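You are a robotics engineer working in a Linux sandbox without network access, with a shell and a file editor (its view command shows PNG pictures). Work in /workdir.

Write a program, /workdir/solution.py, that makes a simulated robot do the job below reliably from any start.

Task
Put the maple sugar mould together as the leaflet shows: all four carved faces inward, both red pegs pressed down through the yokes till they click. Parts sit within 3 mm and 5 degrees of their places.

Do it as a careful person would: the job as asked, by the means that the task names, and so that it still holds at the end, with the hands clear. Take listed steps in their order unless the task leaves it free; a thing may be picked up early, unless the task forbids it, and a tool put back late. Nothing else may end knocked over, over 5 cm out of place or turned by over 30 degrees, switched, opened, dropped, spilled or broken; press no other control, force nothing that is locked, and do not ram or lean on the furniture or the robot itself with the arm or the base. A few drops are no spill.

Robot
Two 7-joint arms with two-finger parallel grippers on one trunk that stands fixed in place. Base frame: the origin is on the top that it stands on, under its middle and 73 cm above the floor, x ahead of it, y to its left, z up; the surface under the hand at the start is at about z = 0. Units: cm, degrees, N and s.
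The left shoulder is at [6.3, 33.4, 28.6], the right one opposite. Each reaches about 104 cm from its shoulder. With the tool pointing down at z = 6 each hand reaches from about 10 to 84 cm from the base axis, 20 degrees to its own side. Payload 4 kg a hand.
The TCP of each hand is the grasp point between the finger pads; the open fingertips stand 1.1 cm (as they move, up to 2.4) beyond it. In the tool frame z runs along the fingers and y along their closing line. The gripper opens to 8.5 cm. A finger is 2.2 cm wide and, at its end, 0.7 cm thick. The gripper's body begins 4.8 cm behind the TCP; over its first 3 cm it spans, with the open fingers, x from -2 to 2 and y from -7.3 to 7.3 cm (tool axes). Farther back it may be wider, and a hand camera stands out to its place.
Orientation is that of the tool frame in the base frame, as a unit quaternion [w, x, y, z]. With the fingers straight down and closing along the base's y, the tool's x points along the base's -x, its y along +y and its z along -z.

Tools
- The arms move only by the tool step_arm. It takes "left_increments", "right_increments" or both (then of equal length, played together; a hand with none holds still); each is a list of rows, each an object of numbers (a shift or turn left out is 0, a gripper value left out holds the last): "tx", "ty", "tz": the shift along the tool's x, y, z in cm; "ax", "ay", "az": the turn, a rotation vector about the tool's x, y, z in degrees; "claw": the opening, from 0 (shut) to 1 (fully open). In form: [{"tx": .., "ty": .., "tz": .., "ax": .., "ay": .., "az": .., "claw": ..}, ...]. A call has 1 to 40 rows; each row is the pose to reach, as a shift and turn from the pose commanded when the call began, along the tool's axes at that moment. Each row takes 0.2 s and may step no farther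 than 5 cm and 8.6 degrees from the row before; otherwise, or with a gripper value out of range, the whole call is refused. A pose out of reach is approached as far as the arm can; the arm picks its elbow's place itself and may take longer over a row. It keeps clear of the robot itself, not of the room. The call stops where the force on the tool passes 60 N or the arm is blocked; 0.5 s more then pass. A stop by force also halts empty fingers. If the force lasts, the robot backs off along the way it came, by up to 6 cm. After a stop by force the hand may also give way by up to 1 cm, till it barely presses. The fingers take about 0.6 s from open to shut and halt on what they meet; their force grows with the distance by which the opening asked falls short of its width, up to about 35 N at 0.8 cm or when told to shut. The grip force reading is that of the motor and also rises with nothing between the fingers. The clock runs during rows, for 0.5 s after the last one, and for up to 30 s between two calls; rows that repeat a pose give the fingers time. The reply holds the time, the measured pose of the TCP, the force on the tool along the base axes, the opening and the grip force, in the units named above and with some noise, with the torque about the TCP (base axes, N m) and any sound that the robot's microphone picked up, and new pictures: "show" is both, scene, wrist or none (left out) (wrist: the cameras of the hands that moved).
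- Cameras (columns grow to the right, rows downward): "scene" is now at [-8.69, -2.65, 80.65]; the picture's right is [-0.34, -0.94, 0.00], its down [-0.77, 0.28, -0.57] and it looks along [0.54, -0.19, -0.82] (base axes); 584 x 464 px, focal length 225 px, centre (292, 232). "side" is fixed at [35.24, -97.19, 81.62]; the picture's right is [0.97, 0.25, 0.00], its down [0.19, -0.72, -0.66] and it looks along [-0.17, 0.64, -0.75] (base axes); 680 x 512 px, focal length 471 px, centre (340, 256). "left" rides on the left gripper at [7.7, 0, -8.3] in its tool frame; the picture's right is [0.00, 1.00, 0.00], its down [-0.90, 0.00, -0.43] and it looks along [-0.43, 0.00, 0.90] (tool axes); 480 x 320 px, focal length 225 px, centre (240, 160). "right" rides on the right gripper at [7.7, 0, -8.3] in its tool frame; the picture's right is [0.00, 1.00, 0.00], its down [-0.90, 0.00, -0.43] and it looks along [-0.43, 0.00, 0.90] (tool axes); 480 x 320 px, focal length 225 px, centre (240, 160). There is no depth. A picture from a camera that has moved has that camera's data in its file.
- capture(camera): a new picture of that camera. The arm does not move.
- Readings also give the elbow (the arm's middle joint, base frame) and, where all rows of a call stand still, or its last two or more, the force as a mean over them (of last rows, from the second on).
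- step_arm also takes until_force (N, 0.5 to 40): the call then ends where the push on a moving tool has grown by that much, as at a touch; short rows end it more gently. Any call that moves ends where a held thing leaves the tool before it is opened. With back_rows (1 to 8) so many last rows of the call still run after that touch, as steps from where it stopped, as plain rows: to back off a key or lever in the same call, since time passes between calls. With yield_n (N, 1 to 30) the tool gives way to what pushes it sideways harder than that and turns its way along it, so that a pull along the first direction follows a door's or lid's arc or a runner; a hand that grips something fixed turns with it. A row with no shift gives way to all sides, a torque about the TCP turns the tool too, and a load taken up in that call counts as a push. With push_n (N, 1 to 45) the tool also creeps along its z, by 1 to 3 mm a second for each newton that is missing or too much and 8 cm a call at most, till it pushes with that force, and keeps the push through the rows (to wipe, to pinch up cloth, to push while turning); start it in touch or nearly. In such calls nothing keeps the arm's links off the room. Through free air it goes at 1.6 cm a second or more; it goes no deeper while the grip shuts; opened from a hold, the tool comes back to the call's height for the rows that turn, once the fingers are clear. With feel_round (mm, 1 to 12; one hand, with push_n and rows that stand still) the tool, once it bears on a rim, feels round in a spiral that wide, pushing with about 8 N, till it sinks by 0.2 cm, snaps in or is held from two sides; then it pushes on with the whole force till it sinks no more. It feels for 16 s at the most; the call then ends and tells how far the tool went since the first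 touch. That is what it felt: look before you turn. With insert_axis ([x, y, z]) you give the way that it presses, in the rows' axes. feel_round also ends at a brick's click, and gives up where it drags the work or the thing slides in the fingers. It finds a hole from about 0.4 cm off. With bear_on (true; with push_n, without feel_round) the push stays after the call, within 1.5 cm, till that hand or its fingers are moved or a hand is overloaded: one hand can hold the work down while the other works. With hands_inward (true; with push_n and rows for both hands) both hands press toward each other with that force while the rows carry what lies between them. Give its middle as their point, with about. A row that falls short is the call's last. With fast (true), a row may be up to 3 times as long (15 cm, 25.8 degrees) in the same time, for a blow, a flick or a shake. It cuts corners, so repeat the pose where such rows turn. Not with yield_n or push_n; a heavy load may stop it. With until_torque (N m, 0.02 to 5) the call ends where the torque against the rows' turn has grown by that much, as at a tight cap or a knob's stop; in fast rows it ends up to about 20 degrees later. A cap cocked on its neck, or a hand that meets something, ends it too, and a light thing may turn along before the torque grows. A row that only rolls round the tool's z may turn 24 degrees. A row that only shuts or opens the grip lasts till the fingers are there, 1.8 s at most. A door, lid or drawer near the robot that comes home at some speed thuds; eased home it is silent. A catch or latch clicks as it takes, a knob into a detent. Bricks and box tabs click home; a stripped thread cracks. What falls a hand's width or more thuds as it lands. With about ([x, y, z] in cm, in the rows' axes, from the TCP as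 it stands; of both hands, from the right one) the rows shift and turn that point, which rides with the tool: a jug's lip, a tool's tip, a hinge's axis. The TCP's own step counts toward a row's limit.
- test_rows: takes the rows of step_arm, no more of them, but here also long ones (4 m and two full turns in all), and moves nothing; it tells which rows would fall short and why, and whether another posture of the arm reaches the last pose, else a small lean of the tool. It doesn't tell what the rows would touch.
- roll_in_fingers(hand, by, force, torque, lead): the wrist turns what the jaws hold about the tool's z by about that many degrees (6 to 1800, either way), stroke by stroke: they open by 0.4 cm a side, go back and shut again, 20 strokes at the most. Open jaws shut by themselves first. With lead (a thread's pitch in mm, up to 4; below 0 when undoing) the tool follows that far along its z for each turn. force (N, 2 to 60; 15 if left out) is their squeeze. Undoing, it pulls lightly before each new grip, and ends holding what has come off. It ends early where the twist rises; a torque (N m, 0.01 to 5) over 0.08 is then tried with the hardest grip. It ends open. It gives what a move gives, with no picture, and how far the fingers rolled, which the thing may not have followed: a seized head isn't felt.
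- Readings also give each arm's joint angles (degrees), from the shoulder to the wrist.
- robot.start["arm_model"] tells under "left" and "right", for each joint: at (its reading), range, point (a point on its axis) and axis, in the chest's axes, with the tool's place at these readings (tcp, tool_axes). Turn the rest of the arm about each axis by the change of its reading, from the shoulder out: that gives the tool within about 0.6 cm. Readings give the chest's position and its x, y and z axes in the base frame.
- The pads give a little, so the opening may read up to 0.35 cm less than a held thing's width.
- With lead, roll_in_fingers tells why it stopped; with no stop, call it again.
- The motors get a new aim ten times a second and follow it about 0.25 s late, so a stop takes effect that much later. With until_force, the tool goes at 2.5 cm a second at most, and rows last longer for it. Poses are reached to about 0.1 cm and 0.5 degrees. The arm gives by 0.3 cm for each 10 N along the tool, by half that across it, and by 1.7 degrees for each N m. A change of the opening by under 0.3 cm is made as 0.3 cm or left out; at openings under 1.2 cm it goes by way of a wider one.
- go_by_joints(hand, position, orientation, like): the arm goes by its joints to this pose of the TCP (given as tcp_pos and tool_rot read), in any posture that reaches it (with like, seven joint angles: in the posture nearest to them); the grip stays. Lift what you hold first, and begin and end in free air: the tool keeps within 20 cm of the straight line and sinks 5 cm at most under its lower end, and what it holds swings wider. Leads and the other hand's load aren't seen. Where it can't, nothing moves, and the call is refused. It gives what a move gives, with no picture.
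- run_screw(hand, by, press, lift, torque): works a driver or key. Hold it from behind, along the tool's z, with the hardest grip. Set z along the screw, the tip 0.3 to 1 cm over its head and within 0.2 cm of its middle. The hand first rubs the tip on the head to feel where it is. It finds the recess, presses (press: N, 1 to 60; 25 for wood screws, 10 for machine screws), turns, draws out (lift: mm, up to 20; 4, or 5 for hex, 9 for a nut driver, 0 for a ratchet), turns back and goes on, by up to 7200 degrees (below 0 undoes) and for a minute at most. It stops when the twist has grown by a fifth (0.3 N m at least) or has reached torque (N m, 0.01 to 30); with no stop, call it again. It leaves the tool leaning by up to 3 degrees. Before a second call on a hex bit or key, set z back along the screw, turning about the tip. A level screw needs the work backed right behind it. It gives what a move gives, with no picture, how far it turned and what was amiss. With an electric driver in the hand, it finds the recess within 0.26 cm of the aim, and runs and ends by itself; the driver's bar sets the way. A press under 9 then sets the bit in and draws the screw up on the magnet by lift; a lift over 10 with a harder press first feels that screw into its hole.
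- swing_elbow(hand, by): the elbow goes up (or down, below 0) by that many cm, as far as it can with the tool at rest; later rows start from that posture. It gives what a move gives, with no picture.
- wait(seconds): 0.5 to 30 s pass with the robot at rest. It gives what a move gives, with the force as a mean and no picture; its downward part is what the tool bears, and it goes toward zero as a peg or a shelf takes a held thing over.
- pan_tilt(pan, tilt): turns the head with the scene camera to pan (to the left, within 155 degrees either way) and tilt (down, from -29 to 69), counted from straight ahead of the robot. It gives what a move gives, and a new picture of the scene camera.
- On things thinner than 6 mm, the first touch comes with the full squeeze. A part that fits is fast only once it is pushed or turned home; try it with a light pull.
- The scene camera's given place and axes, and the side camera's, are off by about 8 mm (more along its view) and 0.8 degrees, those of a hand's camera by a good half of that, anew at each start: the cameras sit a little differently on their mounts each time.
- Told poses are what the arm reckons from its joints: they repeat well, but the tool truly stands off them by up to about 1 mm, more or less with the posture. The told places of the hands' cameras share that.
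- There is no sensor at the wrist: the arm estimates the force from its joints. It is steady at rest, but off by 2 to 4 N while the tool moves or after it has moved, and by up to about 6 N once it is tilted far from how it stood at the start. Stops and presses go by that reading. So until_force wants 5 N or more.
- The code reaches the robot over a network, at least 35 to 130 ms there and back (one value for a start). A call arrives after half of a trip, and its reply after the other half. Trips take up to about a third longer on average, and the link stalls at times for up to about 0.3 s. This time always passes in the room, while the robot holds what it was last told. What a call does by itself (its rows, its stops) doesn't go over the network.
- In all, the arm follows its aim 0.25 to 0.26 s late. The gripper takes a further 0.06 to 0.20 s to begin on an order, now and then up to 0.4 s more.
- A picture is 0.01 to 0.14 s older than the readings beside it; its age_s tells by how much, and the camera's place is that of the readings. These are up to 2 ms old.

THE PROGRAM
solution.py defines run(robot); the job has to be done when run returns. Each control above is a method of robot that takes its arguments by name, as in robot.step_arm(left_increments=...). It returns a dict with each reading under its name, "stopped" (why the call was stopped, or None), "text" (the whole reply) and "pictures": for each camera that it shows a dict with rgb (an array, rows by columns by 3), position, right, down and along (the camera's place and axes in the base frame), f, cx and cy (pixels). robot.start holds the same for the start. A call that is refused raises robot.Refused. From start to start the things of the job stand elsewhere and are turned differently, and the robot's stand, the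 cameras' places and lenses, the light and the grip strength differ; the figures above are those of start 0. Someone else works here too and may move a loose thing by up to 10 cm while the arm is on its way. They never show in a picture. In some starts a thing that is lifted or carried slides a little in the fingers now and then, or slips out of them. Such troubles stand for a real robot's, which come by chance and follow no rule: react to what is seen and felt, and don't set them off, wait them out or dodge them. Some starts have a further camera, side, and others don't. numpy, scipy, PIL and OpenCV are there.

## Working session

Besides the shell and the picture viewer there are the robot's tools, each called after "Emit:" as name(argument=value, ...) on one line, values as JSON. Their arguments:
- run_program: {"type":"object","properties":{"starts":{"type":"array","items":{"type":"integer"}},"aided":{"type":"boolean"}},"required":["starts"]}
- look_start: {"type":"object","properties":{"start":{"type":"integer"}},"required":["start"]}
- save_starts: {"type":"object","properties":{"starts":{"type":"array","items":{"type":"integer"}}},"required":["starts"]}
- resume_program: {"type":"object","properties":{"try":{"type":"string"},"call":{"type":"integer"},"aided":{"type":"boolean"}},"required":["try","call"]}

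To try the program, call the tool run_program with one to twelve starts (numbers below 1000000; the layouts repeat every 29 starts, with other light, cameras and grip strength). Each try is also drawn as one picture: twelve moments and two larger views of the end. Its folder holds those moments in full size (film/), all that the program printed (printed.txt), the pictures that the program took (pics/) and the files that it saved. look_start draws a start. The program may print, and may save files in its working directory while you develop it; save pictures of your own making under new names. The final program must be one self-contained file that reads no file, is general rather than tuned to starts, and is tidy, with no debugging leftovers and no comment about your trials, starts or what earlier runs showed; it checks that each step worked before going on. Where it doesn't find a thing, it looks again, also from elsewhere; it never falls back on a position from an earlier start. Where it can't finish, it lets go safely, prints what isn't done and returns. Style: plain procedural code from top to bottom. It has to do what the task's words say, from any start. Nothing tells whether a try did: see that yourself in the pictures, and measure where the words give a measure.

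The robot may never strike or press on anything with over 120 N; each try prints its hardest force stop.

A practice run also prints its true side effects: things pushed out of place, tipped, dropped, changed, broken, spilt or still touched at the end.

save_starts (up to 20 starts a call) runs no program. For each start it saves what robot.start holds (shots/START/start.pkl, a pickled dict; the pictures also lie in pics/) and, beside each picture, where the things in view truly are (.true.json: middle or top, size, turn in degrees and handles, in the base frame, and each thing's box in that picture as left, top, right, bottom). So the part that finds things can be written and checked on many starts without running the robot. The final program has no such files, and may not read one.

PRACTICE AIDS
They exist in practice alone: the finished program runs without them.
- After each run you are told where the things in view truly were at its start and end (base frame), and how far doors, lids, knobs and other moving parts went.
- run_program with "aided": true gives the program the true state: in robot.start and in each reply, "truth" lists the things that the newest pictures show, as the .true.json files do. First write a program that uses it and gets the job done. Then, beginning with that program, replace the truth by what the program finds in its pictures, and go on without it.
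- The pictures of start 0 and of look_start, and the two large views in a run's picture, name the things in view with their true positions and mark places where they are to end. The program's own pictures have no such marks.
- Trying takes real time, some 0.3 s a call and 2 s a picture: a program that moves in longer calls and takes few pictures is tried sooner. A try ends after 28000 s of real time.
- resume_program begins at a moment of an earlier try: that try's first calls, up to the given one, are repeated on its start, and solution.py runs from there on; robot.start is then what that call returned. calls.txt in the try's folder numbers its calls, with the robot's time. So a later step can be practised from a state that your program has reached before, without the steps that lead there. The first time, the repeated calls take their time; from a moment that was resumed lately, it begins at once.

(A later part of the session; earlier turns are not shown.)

```bash
cd /workdir && cat src/4_vision.py
```

```text
# ---------------------------------------------------------------- pictures

def camera_pose(picture):
    frame = pose(picture["position"])
    frame[:3, :3] = Rotation.from_matrix(np.c_[picture["right"], picture["down"], picture["along"]]).as_matrix()
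    return frame


def eye(view):
    """The pose of a view's camera, with the corrections that the fits have found."""
    return view["told"] @ view["jitter"] @ STATE["askew"][view["hand"]]


def view_tool(view):
    return view["told"] @ view["jitter"] @ inverse(STATE["mount"][view["hand"]])


def project(view, points):
    """The pixels and the depths of points."""
    local = apply(inverse(eye(view)), points)
    depth = local[..., 2]
    return local[..., :2] / np.maximum(depth, 0.5)[..., None] * view["f"] + view["centre"], depth


def read_at(image, pixels):
    height, length = image.shape[:2]
    return image[np.clip(np.rint(pixels[..., 1]), 0, height - 1).astype(int),
                 np.clip(np.rint(pixels[..., 0]), 0, length - 1).astype(int)]


def robot_cover(view):
    """For each pixel, the depth from which the robot or the picture's border hides things."""
    height, length = view["image"].shape[:2]
    balls = []
    for hand in HANDS:
        tools, places, _ = forward(hand, joints(hand))
        balls += [np.r_[centre, 6.0] for centre in arm_balls(places)[0, :-2 if hand == view["hand"] else None]]
        if hand != view["hand"]:
            own = hand_balls(width(hand))
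            balls += list(np.c_[apply(tools[0], own[:, :3]), own[:, 3] + 0.5])
    for frame, half, radius in fixed_robot():
        spread = grid(*(np.linspace(-reach, reach, int(reach / 1.5) + 1) for reach in half))
        balls += [np.r_[centre, radius + 0.5] for centre in apply(frame, spread)]
    balls = np.array(balls)
    centres = apply(inverse(eye(view)), balls[:, :3])
    rays = (grid(np.arange(1.5, height, 4), np.arange(1.5, length, 4))[:, ::-1] - view["centre"]) / view["f"]
    rays = unit(np.c_[rays, np.ones(len(rays))])
    far = rays @ centres.T
    hits = (far > 0) & ((centres ** 2).sum(axis=1) - far ** 2 < balls[:, 3] ** 2)
    cover = np.where(hits, far * rays[:, 2:], 999).min(axis=1).astype(np.float32).reshape(-1, length // 4)
    cover = cv2.resize(cover, (length, height), interpolation=cv2.INTER_NEAREST)
    half, tip = view["opening"] / 2, fingertip(view["opening"])
    knuckle = np.interp(view["opening"], (0, 3.4, 8.5), (4.8, 5.6, 6.1))
    pad = np.r_[grid((-1.1, 1.1), (half, half + 0.8), [tip]), grid((-1.1, 1.1), (half, half + 1.5), (tip - 0.6, tip - 4))]
    link = np.r_[grid((-1.4, 1.4), (half + 0.4, half + 2.6), [tip - 4]), grid((-2, 2), (0, knuckle + 2), [-6.5])]
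    for part in (pad, link):
        for mirror in (1, -1):
            pixels = project(view, apply(view_tool(view), part * [1, mirror, 1]))[0]
            cv2.fillConvexPoly(cover, cv2.convexHull(np.rint(pixels).astype(np.int32)), 0)
    cover[[0, -1]], cover[:, [0, -1]] = 0, 0
    return cv2.erode(cover, np.ones((9, 9)))


def edge_field(image):
    """The edges' strength and direction at each pixel, as a complex number of twice the gradient's angle."""
    slope = cv2.Sobel(image, -1, 1, 0, scale=0.125) + 1j * cv2.Sobel(image, -1, 0, 1, scale=0.125)
    doubled = (slope ** 2).sum(axis=2)
    strongest = cv2.dilate(np.abs(doubled).astype(np.float32), np.ones((3, 3)))
    doubled = doubled / (strongest + 30)
    return np.dstack([doubled.real, doubled.imag]).astype(np.float32)


def colours_of(view):
    """How surely each pixel shows something more colourful than the grey table, and how surely something red."""
    smooth = cv2.GaussianBlur(view["image"], (0, 0), 0.8)
    hue = np.log(smooth + 8)
    hue -= hue.mean(axis=2, keepdims=True)
    pixels, depth = project(view, grid(np.arange(0, 45, 0.7), np.arange(-60, 45, 0.7), [0]))
    table = read_at(hue, pixels[read_at(view["cover"], pixels) > depth])
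    table = table[np.argsort(np.linalg.norm(table, axis=1))[:len(table) * 2 // 3]]
    grey = np.median(table, axis=0) if len(table) else 0
    tint = (np.linalg.norm(hue - grey, axis=2) - 0.04) / 0.07
    red = np.minimum(*(((smooth / np.exp(grey)) @ mix - 8) / 16 for mix in ([1, -3, 2], [1, -1, 0])))
    return np.clip(tint, 0, 1), np.clip(red, 0, 1)


def make_view(hand, picture):
    image = cv2.GaussianBlur(picture["rgb"].astype(np.float32), (0, 0), 0.5)
    view = {"hand": hand, "told": camera_pose(picture), "jitter": np.eye(4), "image": image, "f": picture["f"],
            "centre": np.array([picture["cx"], picture["cy"]]) - 0.5, "opening": width(hand)}
    view["cover"] = robot_cover(view)
    view["tint"], view["red"] = colours_of(view)
    return view


def look(hand):
    return make_view(hand, call("capture", camera=hand)["pictures"][hand])


def pose_in(view, thing):
    """Where a thing was when a picture was taken."""
    if not thing["hand"]:
        return thing["pose"]
    own = view if thing["hand"] == view["hand"] else view.get("partner")
    return (view_tool(own) if own else tool_pose(thing["hand"])) @ thing["held"]


def is_in_sight(view, points, things):
    """Tells which points neither the robot nor any of these things hides."""
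    pixels, depth = project(view, points)
    seen = (depth > 2) & (read_at(view["cover"], pixels) > depth)
    origin = eye(view)[:3, 3]
    for thing in things:
        if not seen.any():
            break
        form, back = SHAPES[thing["kind"]], inverse(pose_in(view, thing))
        local, start = apply(back, points), apply(back, origin)
        miss = np.linalg.norm(np.cross([0, 0, form["size"][2] / 2] - start, unit(local - start)), axis=1)
        near = seen & (miss < np.linalg.norm(form["size"]) / 2)
        seen[near] = ~is_hidden(local[near], start, form["solids"])
    return seen


def outline(view, kind, frame):
    """A shape's edge points, with the flanks of its round parts as this view has them."""
    form = SHAPES[kind]
    if not form["cones"]:
        return form["edges"]
    start, flanks = apply(inverse(frame), eye(view)[:3, 3]), []
    for low, high, low_radius, high_radius in form["cones"]:
        radius = low_radius + (high_radius - low_radius) * (start[2] - low) / (high - low)
        if radius < 0.95 * np.hypot(*start[:2]):
            for angle in np.arctan2(start[1], start[0]) + np.arccos(radius / np.hypot(*start[:2])) * np.array([1, -1]):
                out = np.array([np.cos(angle), np.sin(angle), 0])
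                flanks.append((out * low_radius + [0, 0, low], out * high_radius + [0, 0, high]))
    if not flanks:
        return form["edges"]
    points, ways, numbers = along_edges(flanks, form["size"][0] / 10)
    return [np.concatenate(pair) for pair in zip(form["edges"], (points, ways, -1 - numbers))]


def edge_normals(view, points, ways):
    """The pixels of edge points, and the edges' normals in the picture."""
    pixels = project(view, points)[0]
    across = unit(project(view, points + 0.01 * ways)[0] - pixels)[..., ::-1] * [-1, 1]
    return pixels, across


def clear_edges(view, thing):
    """A thing's edge points that the view shows with no other edge close beside them."""
    frame = pose_in(view, thing)
    points, ways, numbers = outline(view, thing["kind"], frame)
    others = [other for other in STATE["things"] if other is not thing and other["kind"] != "pitcher"]
    seen = is_in_sight(view, apply(frame, points), [thing] + others)
    points, ways, numbers = points[seen], ways[seen], numbers[seen]
    pixels, across = edge_normals(view, apply(frame, points), ways @ frame[:3, :3].T)
    first, second = cKDTree(pixels).query_pairs(5, output_type="ndarray").T
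    apart = np.abs(((pixels[first] - pixels[second]) * across[first]).sum(axis=1))
    crowded = (np.abs((across[first] * across[second]).sum(axis=1)) > 0.95) & (apart > 0.3) & (apart < 2.5)
    trust = np.ones(len(points))
    trust[np.r_[first[crowded], second[crowded]]] = 0.1
    return points, ways, trust


def measure_edges(view, pixels, across, reach):
    """How far the picture's edges lie from the expected ones, in pixels, and how distinct they are."""
    steps = np.arange(-reach - 1, reach + 1.01, 0.5)
    spots = pixels[:, None] + steps[:, None] * across[:, None]
    along = (across[:, ::-1] * [-1, 1])[:, None]
    profile = sum(cv2.remap(view["image"], (spots + shift * along).astype(np.float32), None, cv2.INTER_CUBIC)
                  for shift in (-1, 0, 1)) / 3
    slope = np.linalg.norm(profile[:, 2:] - profile[:, :-2], axis=2)
    peaks = (slope[:, 1:-1] >= slope[:, 2:]) & (slope[:, 1:-1] >= slope[:, :-2])
    merit = peaks * np.minimum(slope[:, 1:-1], 40) * np.exp(-(steps[2:-2] / reach) ** 2)
    best, rows = merit.argmax(axis=1), np.arange(len(pixels))
    before, peak, after = (slope[rows, best + k] for k in range(3))
    offset = steps[best + 2] + np.clip(0.25 * (before - after) / np.minimum(before - 2 * peak + after, -1e-6), -0.5, 0.5)
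    return offset, (merit.max(axis=1) > 0) * np.clip((peak - 5) / 20, 0, 1)


# ---------------------------------------------------------------- fitting shapes to pictures

# How far a thing may be off in shift and turn when a fit begins.
STANDING, NUDGED = (2, 2, 0.005, 0.02, 0.02, 15), (0.3, 0.3, 0.005, 0.02, 0.02, 2)
SEATED, ANYHOW = (0.05, 0.05, 0.01, 0.1, 0.1, 0.25), (0.7, 0.7, 0.7, 7, 7, 7)
FIRM, WATCHED = (0.04, 0.04, 0.04, 0.1, 0.2, 0.2), (0.1, 0.04, 0.1, 0.1, 0.6, 0.2)
SLID = (1, 0.04, 1, 0.1, 10, 0.2)
JITTER = np.array([0.04, 0.04, 0.04, 0.05, 0.05, 0.05])
ASKEW = np.array([0.3, 0.3, 0.7, 0.4, 0.4, 0.4])


def fit(views, movers, reaches=(4, 3, 2, 1.5, 1.5), calibrate=False):
    """Moves things, and the cameras a little, till their edges lie on those of the pictures.

    movers holds pairs of a thing and how far it may be off in shift and turn: along the base's axes for a thing
    that stands, along the tool's for a held one. Each thing gets its "match", the share of its edges that were met,
    and the "count" of edge points in sight.
    """
    keys = ["held" if thing["hand"] else "pose" for thing, _ in movers]
    starts = [thing[key] for (thing, _), key in zip(movers, keys)]
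    pivots = [np.eye(4) if key == "held" else pose(start[:3, 3]) for start, key in zip(starts, keys)]
    spread = np.concatenate([np.tile(ASKEW * (1 if calibrate else 1e-4), 2), np.tile(JITTER, len(views))]
                            + [sigma for _, sigma in movers])
    values = np.concatenate([twist(STATE["askew"][hand]) for hand in HANDS] + [twist(view["jitter"]) for view in views]
                            + [np.zeros(6 * len(movers))])
    expected = np.r_[values[:12] * (not calibrate), np.zeros(len(values) - 12)]
    first_mover = 2 + len(views)
    for index, reach in enumerate(reaches):
        if index % 3 == 0:
            edges = [[clear_edges(view, thing) for thing, _ in movers] for view in views]
        matrix, pull = np.diag(spread ** -2.0), (expected - values) / spread ** 2
        tally = np.zeros((len(movers), 2))
        for (v, view), (m, (thing, _)) in itertools.product(enumerate(views), enumerate(movers)):
            points, ways, trust = edges[v][m]
            if len(points) < 8:
                continue
            frame, camera = pose_in(view, thing), eye(view)
            points = apply(frame, points)
            pixels, across = edge_normals(view, points, ways @ frame[:3, :3].T)
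            offset, strength = measure_edges(view, pixels, across, reach)
            weight = trust * strength / (1 + (4 * offset / reach) ** 2)
            tally[m] += (trust * np.minimum(2 * strength, 1))[np.abs(offset) < 0.8].sum(), trust.sum()
            local = apply(inverse(camera), points)
            slope = np.c_[across, -(across * local[:, :2]).sum(axis=1) / local[:, 2]] * view["f"] / local[:, 2:]
            by_camera = -np.c_[slope, np.radians(np.cross(local, slope))]
            pivot = inverse(camera) @ frame @ inverse(thing[keys[m]]) @ pivots[m]
            slope = slope @ pivot[:3, :3]
            by_thing = np.c_[slope, np.radians(np.cross(apply(inverse(pivot), local), slope))]
            jacobian = np.c_[by_camera, by_camera * (thing["hand"] != view["hand"]), by_thing]
            slots = (6 * np.array([HANDS.index(view["hand"]), 2 + v, first_mover + m])[:, None] + np.arange(6)).ravel()
            matrix[np.ix_(slots, slots)] += jacobian.T @ (jacobian * weight[:, None])
            pull[slots] += jacobian.T @ (weight * offset)
        values = values + np.linalg.solve(matrix, pull)
        changes = [pose(row[:3], row[3:]) for row in values.reshape(-1, 6)]
        if calibrate:
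            STATE["askew"] = dict(zip(HANDS, changes))
        for view, change in zip(views, changes[2:]):
            view["jitter"] = change
        for m, (thing, _) in enumerate(movers):
            thing[keys[m]] = pivots[m] @ changes[first_mover + m] @ inverse(pivots[m]) @ starts[m]
            thing["match"], thing["count"] = tally[m, 0] / (tally[m, 1] + 5), tally[m, 1]


# ---------------------------------------------------------------- finding things

CELL = 0.25
TABLE, BACK_ROW = (-10, 64, -80, 68), (26, 72, -72, 80)


def plane_evidence(views, height, area):
    """Edges and colour on a level plane, as the mean of the views that show each spot of an area."""
    x, y = np.meshgrid(np.arange(*area[:2], CELL), np.arange(*area[2:], CELL))
    spots = np.dstack([x, y, np.full(x.shape, height)]).astype(np.float32)
    total, count = np.zeros(spots.shape, np.float32), np.full(x.shape + (1,), 0.3 + len(views) / 20, np.float32)
    for view in views:
        pixels, depth = project(view, spots)
        seen = (read_at(view["cover"], pixels) > np.maximum(depth, 0))[..., None]
        smooth = cv2.GaussianBlur(view["image"], (0, 0), 0.4 * CELL * view["f"] / max(eye(view)[2, 3] - height, 8))
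        flat = cv2.remap(smooth, pixels.astype(np.float32), None, cv2.INTER_LINEAR)
        total += seen * np.dstack([edge_field(flat), read_at(view["tint"], pixels)])
        count += seen
    return total / count


def resting(kind, turn):
    """A shape turned over and set on the table, its middle above the origin."""
    frame = pose(turn=turn) @ pose((0, 0, -SHAPES[kind]["size"][2] / 2))
    return raised(frame, -apply(frame, SHAPES[kind]["skin"])[:, 2].min())


def likely_poses(views, kind, area, rest, blur=0.2):
    """Poses of a resting shape at which its level edges meet those of the views, the best first."""
    form = SHAPES[kind]
    points, ways, _ = form["edges"]
    hidden = sum(is_hidden(points, apply(inverse(rest), 15 * way + [0, 0, 45]), form["solids"]) for way in around(6))
    points, ways = apply(rest, points), ways @ rest[:3, :3].T
    level = (np.abs(ways[:, 2]) < 0.1) & (hidden <= (3 if kind == "leaflet" else 1))
    points, ways = points[level], ways[level]
    reach = np.hypot(points[:, 0], points[:, 1]).max()
    yaws = np.arange(0, 360, np.degrees((0.2 + blur) / min(reach, 12)))
    if np.allclose(rest, np.eye(4)):
        yaws = [0] if form["cones"] else yaws[yaws > 180] if kind != "leaflet" else yaws[np.abs(yaws - 270) < 25]
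    heights = np.round(points[:, 2] * 2.5)
    layers = [heights == height for height in np.unique(heights) if (heights == height).mean() > 0.1]
    planes = [cv2.GaussianBlur(plane_evidence(views, points[layer, 2].mean(), area), (0, 0), blur / CELL)
              for layer in layers]
    length, breadth = planes[0].shape[:2]
    size = [fft.next_fast_len(side + int(reach / CELL)) for side in (length, breadth)]
    spectra = [fft.fft2(plane[..., 0] + 1j * plane[..., 1], size) for plane in planes]
    best, best_yaw = -1.0, 0.0
    for yaw in yaws:
        turn, product = pose(turn=(0, 0, yaw)), 0
        for layer, spectrum in zip(layers, spectra):
            cells, template = np.rint(apply(turn, points[layer]) / CELL).astype(int), np.zeros(size, np.complex64)
            np.add.at(template, (cells[:, 1], cells[:, 0]), -(apply(turn, ways[layer]) @ [1, 1j, 0]) ** 2)
            product = product + spectrum * fft.fft2(template).conj()
        score = fft.ifft2(product).real[:length, :breadth] / len(points)
        best, best_yaw = np.maximum(best, score), np.where(score > best, yaw, best_yaw)
    if kind not in ("pitcher", "leaflet"):
        best += planes[-1][..., 2] * 0.03 / (0.1 + blur)
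    rows, columns = np.nonzero(best >= cv2.dilate(best, np.ones((5, 5))))
    order = np.argsort(-best[rows, columns])[:200]
    return [pose((area[0] + CELL * column, area[2] + CELL * row, 0), (0, 0, best_yaw[row, column])) @ rest
            for row, column in zip(rows[order], columns[order])]


def new_thing(kind, frame):
    """A thing stands at its pose, or is held by a hand; once it sits in the mould, it has a place."""
    return {"kind": kind, "pose": frame, "hand": None, "held": None, "match": 0.0, "count": 0, "place": None,
            "faced": kind not in CARVED, "clicked": False, "watched": False}


def is_taken(kind, frame, things):
    """Tells whether a shape at this pose would stand in one of these things."""
    skin = apply(frame, SHAPES[kind]["skin"])
    return any(is_inside(apply(inverse(thing["pose"]), skin), SHAPES[thing["kind"]]["solids"], -0.15).mean() > 0.1
               for thing in things if not thing["hand"])


def best_of(things, wanted):
    """The best fits that leave room for each other."""
    found = []
    for thing in sorted(things, key=lambda thing: -thing["match"] * thing["count"] / (thing["count"] + 60)):
        if not is_taken(thing["kind"], thing["pose"], found):
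            found.append(thing)
    return found[:wanted]


def fitted(views, kind, frame, loose, reaches=(4, 3, 2, 1.5, 1.5)):
    """A new thing, fitted from a guess of its pose; a side is tried both ways round."""
    things = [new_thing(kind, frame @ pose(turn=(0, 0, yaw))) for yaw in (0, 180)[:1 + (kind == "side")]]
    for thing in things:
        fit([dict(view) for view in views], [(thing, loose)], reaches)
    return max(things, key=lambda thing: thing["match"])


def search(views, kind, area=TABLE, turn=(0, 0, 0), wanted=1, loose=STANDING):
    """Fits for further things of a kind that rest in an area, the best first; the poor ones too."""
    tried = []
    for frame in likely_poses(views, kind, area, resting(kind, turn)):
        good = [thing for thing in tried if thing["match"] > 0.65]
        if len(good) >= wanted or len(tried) >= wanted + 4:
            break
        if not is_taken(kind, frame, STATE["things"] + good):
            tried.append(fitted(views, kind, frame, loose))
    return best_of(tried, wanted)


def area_round(frame, reach):
    return frame[0, 3] - reach, frame[0, 3] + reach, frame[1, 3] - reach, frame[1, 3] + reach


def nearest_twin(frame, wanted):
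    """Of a pose and the same turned end for end, the one that lies more like the wanted one."""
    return frame @ pose(turn=(0, 0, 180 * (frame[:3, 0] @ wanted[:3, 0] < 0)))


def calibrate(views):
    """Finds the base in each picture by itself, and from that how the cameras sit on their mounts."""
    for frame in likely_poses(views, "base", TABLE, np.eye(4), 0.6)[:3]:
        base, useful = new_thing("base", frame), []
        for view in views:
            if len(clear_edges(view, base)[0]) > 200:
                own, = search([view], "base", area_round(frame, 15), loose=(2, 2, 1, 0.5, 0.5, 15))
                change = frame @ inverse(nearest_twin(own["pose"], frame))
                if own["match"] > 0.6 and gap(frame, nearest_twin(own["pose"], frame))[0] < 3.5:
                    useful.append(dict(view, jitter=inverse(view["told"]) @ change @ view["told"]))
        if len(useful) >= 2:
            fit(useful, [(base, STANDING)], (3, 3, 3, 2, 2, 1.5), calibrate=True)
            if base["match"] > 0.6:
                return base
            STATE["askew"] = {hand: np.eye(4) for hand in HANDS}
    return None


def red_heads(views):
    """Points at which many views show something small and red, the surest first."""
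    spots = np.moveaxis(np.mgrid[TABLE[0]:TABLE[1]:0.6, TABLE[2]:TABLE[3]:0.6, 1:14:0.6], 0, 3).astype(np.float32)
    total, count = 0, 1.5
    for view in views:
        pixels, depth = project(view, spots)
        seen = read_at(view["cover"], pixels) > np.maximum(depth, 0)
        total, count = total + seen * read_at(view["red"], pixels), count + seen
    share = ndimage.gaussian_filter(total / count, 0.8)
    score = share - 3 * ndimage.uniform_filter(share, (11, 11, 1))
    heads = []
    for cell in np.argwhere((score > 0.08) & (score == ndimage.maximum_filter(score, 5))):
        near = tuple(slice(max(0, index - 2), index + 3) for index in cell)
        middle = np.average(spots[near].reshape(-1, 3), axis=0, weights=share[near].ravel() ** 4)
        heads.append((score[tuple(cell)], middle))
    return [middle for _, middle in sorted(heads, key=lambda head: -head[0])]


def peg_pose(head, way):
    """The pose of a peg whose shaft points that way from the middle of its head; its y is level."""
    yaw, lean = np.degrees([np.arctan2(-way[1], -way[0]), np.arccos(np.clip(-way[2], -1, 1))])
    return pose(head, (0, 0, yaw)) @ pose(turn=(0, lean, 0)) @ pose((0, 0, -HEAD))


def fallen_peg(views, head):
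    """The peg that has this head, going by where a thin stripe leads away from it."""
    ways = np.concatenate([around(72) * np.cos(rise) + [0, 0, np.sin(rise)] for rise in np.radians(range(-85, 90, 5))])
    ways = ways[head[2] + HEAD * ways[:, 2] > -0.3]
    points, ways = head + ways[:, None] * np.arange(2, 8.1, 1.0)[:, None], ways[:, None]
    score = 0
    for view in views:
        beside = 0.7 * unit(np.cross(ways, points - eye(view)[:3, 3]))
        middle, left, right = (read_at(view["image"], project(view, points + k * beside)[0]) for k in (0, 1, -1))
        stripe = np.sqrt(np.clip(((middle - left) * (middle - right)).sum(axis=2), 0, 1600))
        pixels, depth = project(view, points)
        score = score + (stripe * read_at(view["tint"], pixels) * (read_at(view["cover"], pixels) > depth)).sum(axis=1)
    peg, = best_of([fitted(views, "peg", peg_pose(head, way), ANYHOW) for way in ways[np.argsort(-score)[:4], 0]], 1)
    peg["pose"] = peg_pose(apply(peg["pose"], (0, 0, HEAD)), -peg["pose"][:3, 2])
    return peg


CARVED = {"side": ([(-2.55, 3.4), (0, 3.4), (2.55, 3.4)], [(-3.8, 3.6), (-1.28, 3.6), (1.28, 3.6), (3.8, 3.6)]),
          "end": ([(-1, 4.1), (0, 3), (1, 4.1)], [(-2.5, 4.1), (-2, 2.2), (2, 2.2), (2.5, 4.1)])}


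def carving_votes(views, thing):
    """How much darker the carving's spots are than the wood beside them, on the thing's -y face and on its +y face."""
    dark, plain = CARVED[thing["kind"]]
    votes = []
    for sign in (-1, 1):
        face = np.insert(dark + plain, 1, sign * SHAPES[thing["kind"]]["size"][1] / 2, axis=1)
        total, weights = 0.0, 0.02
        for view in views:
            points = apply(pose_in(view, thing), face)
            facing = sign * pose_in(view, thing)[:3, 1] @ unit(eye(view)[:3, 3] - points[1])
            if facing > 0.15 and is_in_sight(view, points, STATE["things"]).all():
                red = np.log(read_at(view["image"], project(view, points)[0])[:, 0] + 5)
                total, weights = total + facing ** 2 * (red[3:].mean() - red[:3].mean()), weights + facing ** 2
        votes.append(total / weights)
    return votes
```

```bash
cd /workdir && cat src/5_look.py
```

```text
# ---------------------------------------------------------------- looking round

SURVEY = [(36, 10, 0, 15), (16, 10, 20, 0), (26, 20, 90, 0), (30, 10, 180, -5), (34, 48, 180, -5), (22, 8, -90, -5),
          (26, 50, -90, -12), (34, 42, -15, 12)]
HIGH = 35
# A fit tells something about a thing only if so many of its edge points were in sight.
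SEEN = 60
LOOSE = {"side": 2, "block": 1, "end": 2, "yoke": 2}
BYSTANDERS = {"tumbler": 3, "pitcher": 1, "leaflet": 1}
# The turns that bring a part from upright to how it may lie after a fall.
FALLEN = {"side": [(90, 0, 0), (180, 0, 0)], "end": [(90, 0, 0), (0, 90, 0)],
          "yoke": [(90, 0, 0), (180, 0, 0), (0, 90, 0)], "block": []}


def of_kind(*kinds):
    return [thing for thing in STATE["things"] if thing["kind"] in kinds]


def loose_ones(*kinds):
    return [thing for thing in of_kind(*kinds) if thing["place"] is None and not thing["hand"]]


def placed_parts():
    return [thing for thing in STATE["things"] if thing["place"] is not None]


def held_parts():
    return [thing for thing in STATE["things"] if thing["hand"]]


def forget(things):
    STATE["things"] = [thing for thing in STATE["things"] if not any(thing is other for other in things)]


def base_pose():
    return of_kind("base")[0]["pose"]


def free_places(kind):
    return [place for place in PLACES[kind] if not any(part["place"] is place for part in placed_parts())]


def high_pose(hand, x, y, yaw, tilt):
    """A pose high above the table, given for the left hand and mirrored for the right one."""
    mirror = 1 if hand == "left" else -1
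    return pointing_down((x, mirror * y, HIGH), mirror * yaw, tilt)


def park(hand):
    return np.abs(joints(hand) - STATE["park"][hand]).max() < 3 or travel(hand, STATE["park"][hand])


def is_holding(hand):
    return any(part["hand"] == hand for part in held_parts())


def make_room(hand):
    """Parks the other hand unless it holds a part; this one goes first if it is in the way."""
    other = other_hand(hand)
    return is_holding(other) or park(other) or park(hand) and park(other)


def open_wide(hand):
    if width(hand) < FULL_OPENING - 1:
        set_opening(hand, FULL_OPENING)


def get_ready(robot):
    STATE.update(robot=robot, reading=robot.start, things=[], askew={hand: np.eye(4) for hand in HANDS},
                 mount={}, park={}, doubted=[], shunned=[], spot=None)
    read_arm_models(robot.start)
    for hand in HANDS:
        STATE["mount"][hand] = inverse(tool_pose(hand)) @ camera_pose(robot.start["pictures"][hand])
        postures = postures_for(hand, high_pose(hand, 30, 50, -15, 0))
        STATE["park"][hand] = postures[strain(hand, postures).argmin()]
        move(hand, raised(tool_pose(hand), max(0, HIGH - tool_pose(hand)[2, 3])))
    STATE["bounds"] = {hand: robot_obstacles(hand, STATE["park"][other_hand(hand)]) + surroundings()[1:] for hand in HANDS}


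def survey():
    """Pictures of the whole table; a hand that holds a part stays where it is."""
    views = []
    for hand in HANDS:
        if is_holding(hand):
            views.append(look(hand))
            continue
        make_room(hand)
        mounts = []
        for place in SURVEY:
            if go_to(hand, high_pose(hand, *place)):
                open_wide(hand)
                views.append(look(hand))
                mounts.append(twist(inverse(tool_pose(hand)) @ views[-1]["told"]))
        if mounts and not STATE["things"]:
            STATE["mount"][hand] = pose(*np.mean(mounts, axis=0).reshape(2, 3))
    return views


def viewpoints(hand, point, yaw, distance, slant):
    """Costs and postures for a picture of a point from that far off, looking about toward yaw."""
    options = []
    for turn, lean in itertools.product((0, -30, 30), (0, -15, 15)):
        tool = pointing_down((0, 0, 0), yaw + turn, slant + lean - 25)
        camera = tool @ STATE["mount"][hand]
        tool[:3, 3] = point - distance * camera[:3, 2] - camera[:3, 3]
        postures = ranked_postures(hand, tool, 3.0)[:1]
        options += [(strain(hand, postures)[0] + abs(lean) + 0.3 * abs(turn)
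                     + 0.1 * np.abs(posture - joints(hand)).sum(), posture) for posture in postures]
    return options


def take_viewpoint(hand, options):
    """Goes to the cheapest viewpoint that there is a way to, with the fingers out of the picture's middle."""
    open_wide(hand)
    return any(travel(hand, posture) for _, posture in sorted(options, key=lambda option: option[0])[:4])


def look_at(hand, point, yaw, distance, slant):
    """A list with one picture of a point; empty if there is no way."""
    if not is_holding(hand) and make_room(hand) and take_viewpoint(hand, viewpoints(hand, point, yaw, distance, slant)):
        return [look(hand)]
    return []


def watch(thing, drop):
    """Brings the free hand to where its camera sees the face of a held part all the way down."""
    worker, hand = thing["hand"], other_hand(thing["hand"])
    tool = tool_pose(worker)
    obstacles = robot_obstacles(hand, follow(worker, joints(worker), raised(tool, -drop), 8)[0][0])
    point = apply(tool @ thing["held"], (0, 0, SHAPES[thing["kind"]]["size"][2] / 2)) - [0, 0, 0.6 * drop]
    options = []
    for turn, distance in itertools.product((0, 180), (29, 36, 44)):
        for cost, posture in viewpoints(hand, point, heading(tool[:3, 1]) + turn, distance, 60):
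            camera = (forward(hand, posture)[0][0] @ STATE["mount"][hand])[:3, 3]
            sight = np.linspace(camera, point + 13 * unit(camera - point), 12)
            if clearance(hand, [posture], carried_balls(hand), obstacles)[0] > 2 \
                    and distance_to(obstacles + thing_obstacles(), sight).min() > 0:
                options.append((cost + 2 * distance, posture))
    note("watch", len(options), min([option[0] for option in options] + [999]))
    return take_viewpoint(hand, options)


def look_round(point, distance=31, hands=HANDS):
    """Close pictures of a point from all round."""
    start = 40 * len(STATE["shunned"])
    return [view for k, hand in enumerate(hands) for yaw in (0, 120, 240)
            for view in look_at(hand, point, start + yaw + 60 * k, distance, 30)]


def hands_near(point):
    """Both hands, the nearer one first."""
    return HANDS if point[1] > 0 else HANDS[::-1]


def find_carving(thing, views=()):
    """Turns a part's pose end for end if need be, so that its carved face looks along its -y."""
    views, face = list(views), thing["pose"][:3, 1]
    middle = apply(thing["pose"], (0, 0, 3.5))
    votes = carving_votes(views, thing)
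    if abs(face[2]) > 0.6:
        votes = votes if max(votes) > 0.3 else [face[2], -face[2]]
    else:
        for distance, sign in itertools.product((36, 46), (1, -1)):
            if max(votes) > 0.45 and min(votes) < 0.2:
                break
            yaw, hands = heading(sign * face), hands_near(middle)
            close = look_at(hands[0], middle, yaw, distance, 40) or look_at(hands[1], middle, yaw, distance, 40)
            fit(close, [(thing, NUDGED)])
            views += close
            votes = carving_votes(views, thing)
        thing["faced"] = abs(votes[1] - votes[0]) > 0.15
    note("carving", thing["kind"], np.array(votes), len(views))
    if votes[1] > votes[0]:
        thing["pose"] = thing["pose"] @ pose(turn=(0, 0, 180))


def fit_mould(views, more=()):
    """Fits the base, the parts that sit in it and any further movers to pictures."""
    base, = of_kind("base")
    for last, reaches in enumerate(((5, 4, 3, 2, 1.5), (3, 2, 1.5))):
        for part in placed_parts():
            proud = 0.45 * (part["kind"] == "peg" and not part["clicked"])
            part["pose"] = raised(base["pose"] @ part["place"], proud)
        fit(views, [(base, NUDGED)] + last * ([(part, SEATED) for part in placed_parts()] + list(more)), reaches)


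def is_seated(kind, frame, place):
    """Tells whether a part at this pose sits at a place of the mould, rather than on its rim or beside it."""
    seat = base_pose() @ place
    if kind == "peg":
        x, y, z = apply(inverse(seat) @ frame, (0, 0, HEAD))
        return np.hypot(x, y) < 0.5 and z < HEAD + 1.3
    return farthest(kind, nearest_twin(frame, seat), seat) < 0.55


def refind_mould(views):
    """Follows the base if it was moved, and drops the parts that no longer sit in it; tells whether it was seen well."""
    base, = of_kind("base")
    fit_mould(views)
    if base["match"] < 0.6:
        known = STATE["things"]
        STATE["things"] = held_parts()
        found = search(views, "base", area_round(base["pose"], 25), wanted=2)
        STATE["things"] = known
        fits = [(base["match"], base["pose"])]
        for other in found:
            base["pose"] = nearest_twin(other["pose"], fits[0][1])
            fit_mould(views)
            fits.append((base["match"], base["pose"]))
        base["pose"] = max(fits, key=lambda entry: entry[0])[1]
        fit_mould(views)
    newest = [kind for kind in PLACES if len(free_places(kind)) < 2][-1:]
    for part in placed_parts():
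        if part["kind"] in newest + ["end"] and part["kind"] != "peg" and part["count"] > SEEN:
            seated, match = part["pose"], part["match"]
            fits = []
            for height, tilt in ((0, 0), (0.8, 0), (0.4, 4), (0.4, -4)):
                part["pose"] = seated @ pose((0, 0, height), (0, tilt, 0))
                fit([dict(view) for view in views], [(part, ANYHOW)])
                fits.append((part["match"], part["pose"]))
            best, part["pose"] = max(fits, key=lambda entry: entry[0])
            note("seated?", part["kind"], twist(inverse(base["pose"] @ part["place"]) @ part["pose"]), match, best, part["count"])
            if match < 0.35 or best > match + 0.08 and not is_seated(part["kind"], part["pose"], part["place"]):
                part["place"] = None
            else:
                part["pose"] = seated
    return base["match"] > 0.55


def refind_loose(views, kind):
    """Finds the loose things of a kind afresh: where they were, upright, fallen over, or fallen into the mould."""
    guesses = [thing for thing in loose_ones(kind) if thing["count"] > SEEN]
    forget(guesses)
    wanted = LOOSE[kind] - len(of_kind(kind))

    def is_enough():
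        return sum(thing["match"] > 0.7 for thing in best_of(guesses, wanted)) >= wanted

    if not is_enough():
        guesses += search(views, kind, wanted=wanted)
    if not is_enough() and STATE["spot"] is not None:
        for turn in FALLEN[kind]:
            guesses += search(views, kind, turn=turn, wanted=wanted)
        for place in free_places(kind) if kind in PLACES else []:
            guesses.append(fitted(views, kind, base_pose() @ place, ANYHOW))
    note("found", kind, [(round(t["match"], 2), int(t["count"]), twist(t["pose"]).round(1).tolist()) for t in best_of(guesses, wanted + 1)])
    STATE["things"] += [thing for thing in best_of(guesses, wanted) if thing["match"] > 0.5]


def refind_pegs(views):
    """Finds the pegs by their red heads: in the mould, in their block, or fallen."""
    clicked = [peg["place"] for peg in of_kind("peg") if peg["clicked"]]
    forget([peg for peg in of_kind("peg") if not peg["hand"]
            and sum(is_in_sight(view, apply(peg["pose"], [(0, 0, HEAD)]), [])[0] for view in views) > 3])
    holes = [base_pose() @ place for place in PLACES["peg"]]
    holes += [block["pose"] @ pose((x, 0, 0.6)) for block in of_kind("block") for x in (-2.5, 2.5)]
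    bystanders = thing_obstacles(of_kind("base", *LOOSE))
    for head in red_heads(views):
        known = [apply(peg["pose"], (0, 0, HEAD)) for peg in of_kind("peg") if not peg["hand"]]
        if len(of_kind("peg")) < 2 and distance_to(bystanders, head) > 0.5 \
                and all(np.linalg.norm(head - other) > 1.5 for other in known):
            hole = min(holes, key=lambda hole: np.linalg.norm(hole[:2, 3] - head[:2]))
            if np.linalg.norm(hole[:2, 3] - head[:2]) < 0.7 and head[2] > 8:
                rise = head[2] - hole[2, 3] - HEAD
                peg = new_thing("peg", raised(hole, rise if rise > 0.7 else 0))
            else:
                peg = fallen_peg(views, head)
                if peg["match"] < 0.35:
                    continue
            note("found peg", head, twist(peg["pose"]), peg["match"])
            STATE["things"].append(peg)
    for peg in of_kind("peg"):
        peg["clicked"] = any(is_seated("peg", peg["pose"], place) for place in clicked) and not peg["hand"]


def take_stock(views):
    """Brings all that is known into line with these pictures."""
    first = STATE["spot"] is None
    refind_mould(views)
    for thing in loose_ones(*LOOSE, *BYSTANDERS):
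        fit([dict(view) for view in views], [(thing, STANDING)])
    forget([thing for thing in loose_ones(*LOOSE, "tumbler") if thing["match"] < 0.4 and thing["count"] > SEEN])
    for kind in LOOSE:
        refind_loose(views, kind)
        fit(views, [(thing, NUDGED) for thing in loose_ones("base", *LOOSE)], calibrate=first)
    for kind, count in BYSTANDERS.items():
        if len(of_kind(kind)) < count:
            STATE["things"] += search(views, kind, BACK_ROW, wanted=count - len(of_kind(kind)))
    refind_pegs(views)
    for kind in PLACES:
        for part, place in itertools.product(loose_ones(kind), free_places(kind)):
            if is_seated(kind, part["pose"], place):
                part.update(place=place, faced=True)


def find_everything():
    """Looks over the table, then closely at the base and at the spot of the last trouble; tells whether there is a base."""
    views = survey()
    if not of_kind("base"):
        base = calibrate(views)
        if base is None:
            return False
        STATE["things"].append(base)
    take_stock(views)
    views += look_round(base_pose()[:3, 3])
    if STATE["spot"] is not None and np.linalg.norm(STATE["spot"] - base_pose()[:3, 3]) > 12:
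        views += look_round(STATE["spot"], hands=hands_near(STATE["spot"])[:1])
    take_stock(views)
    for thing in loose_ones(*CARVED):
        find_carving(thing, views)
    return True


def is_as_known(things, least):
    """Tells whether the last fit met these things, as far as it saw them. No pose is doubted twice."""
    for thing in things:
        if thing["count"] > SEEN and thing["match"] < least \
                and all(gap(thing["pose"], frame)[0] > 0.5 for frame in STATE["doubted"]):
            note("DOUBT", thing["kind"], thing["match"], thing["count"])
            STATE["doubted"].append(thing["pose"])
            return False
    return True
```

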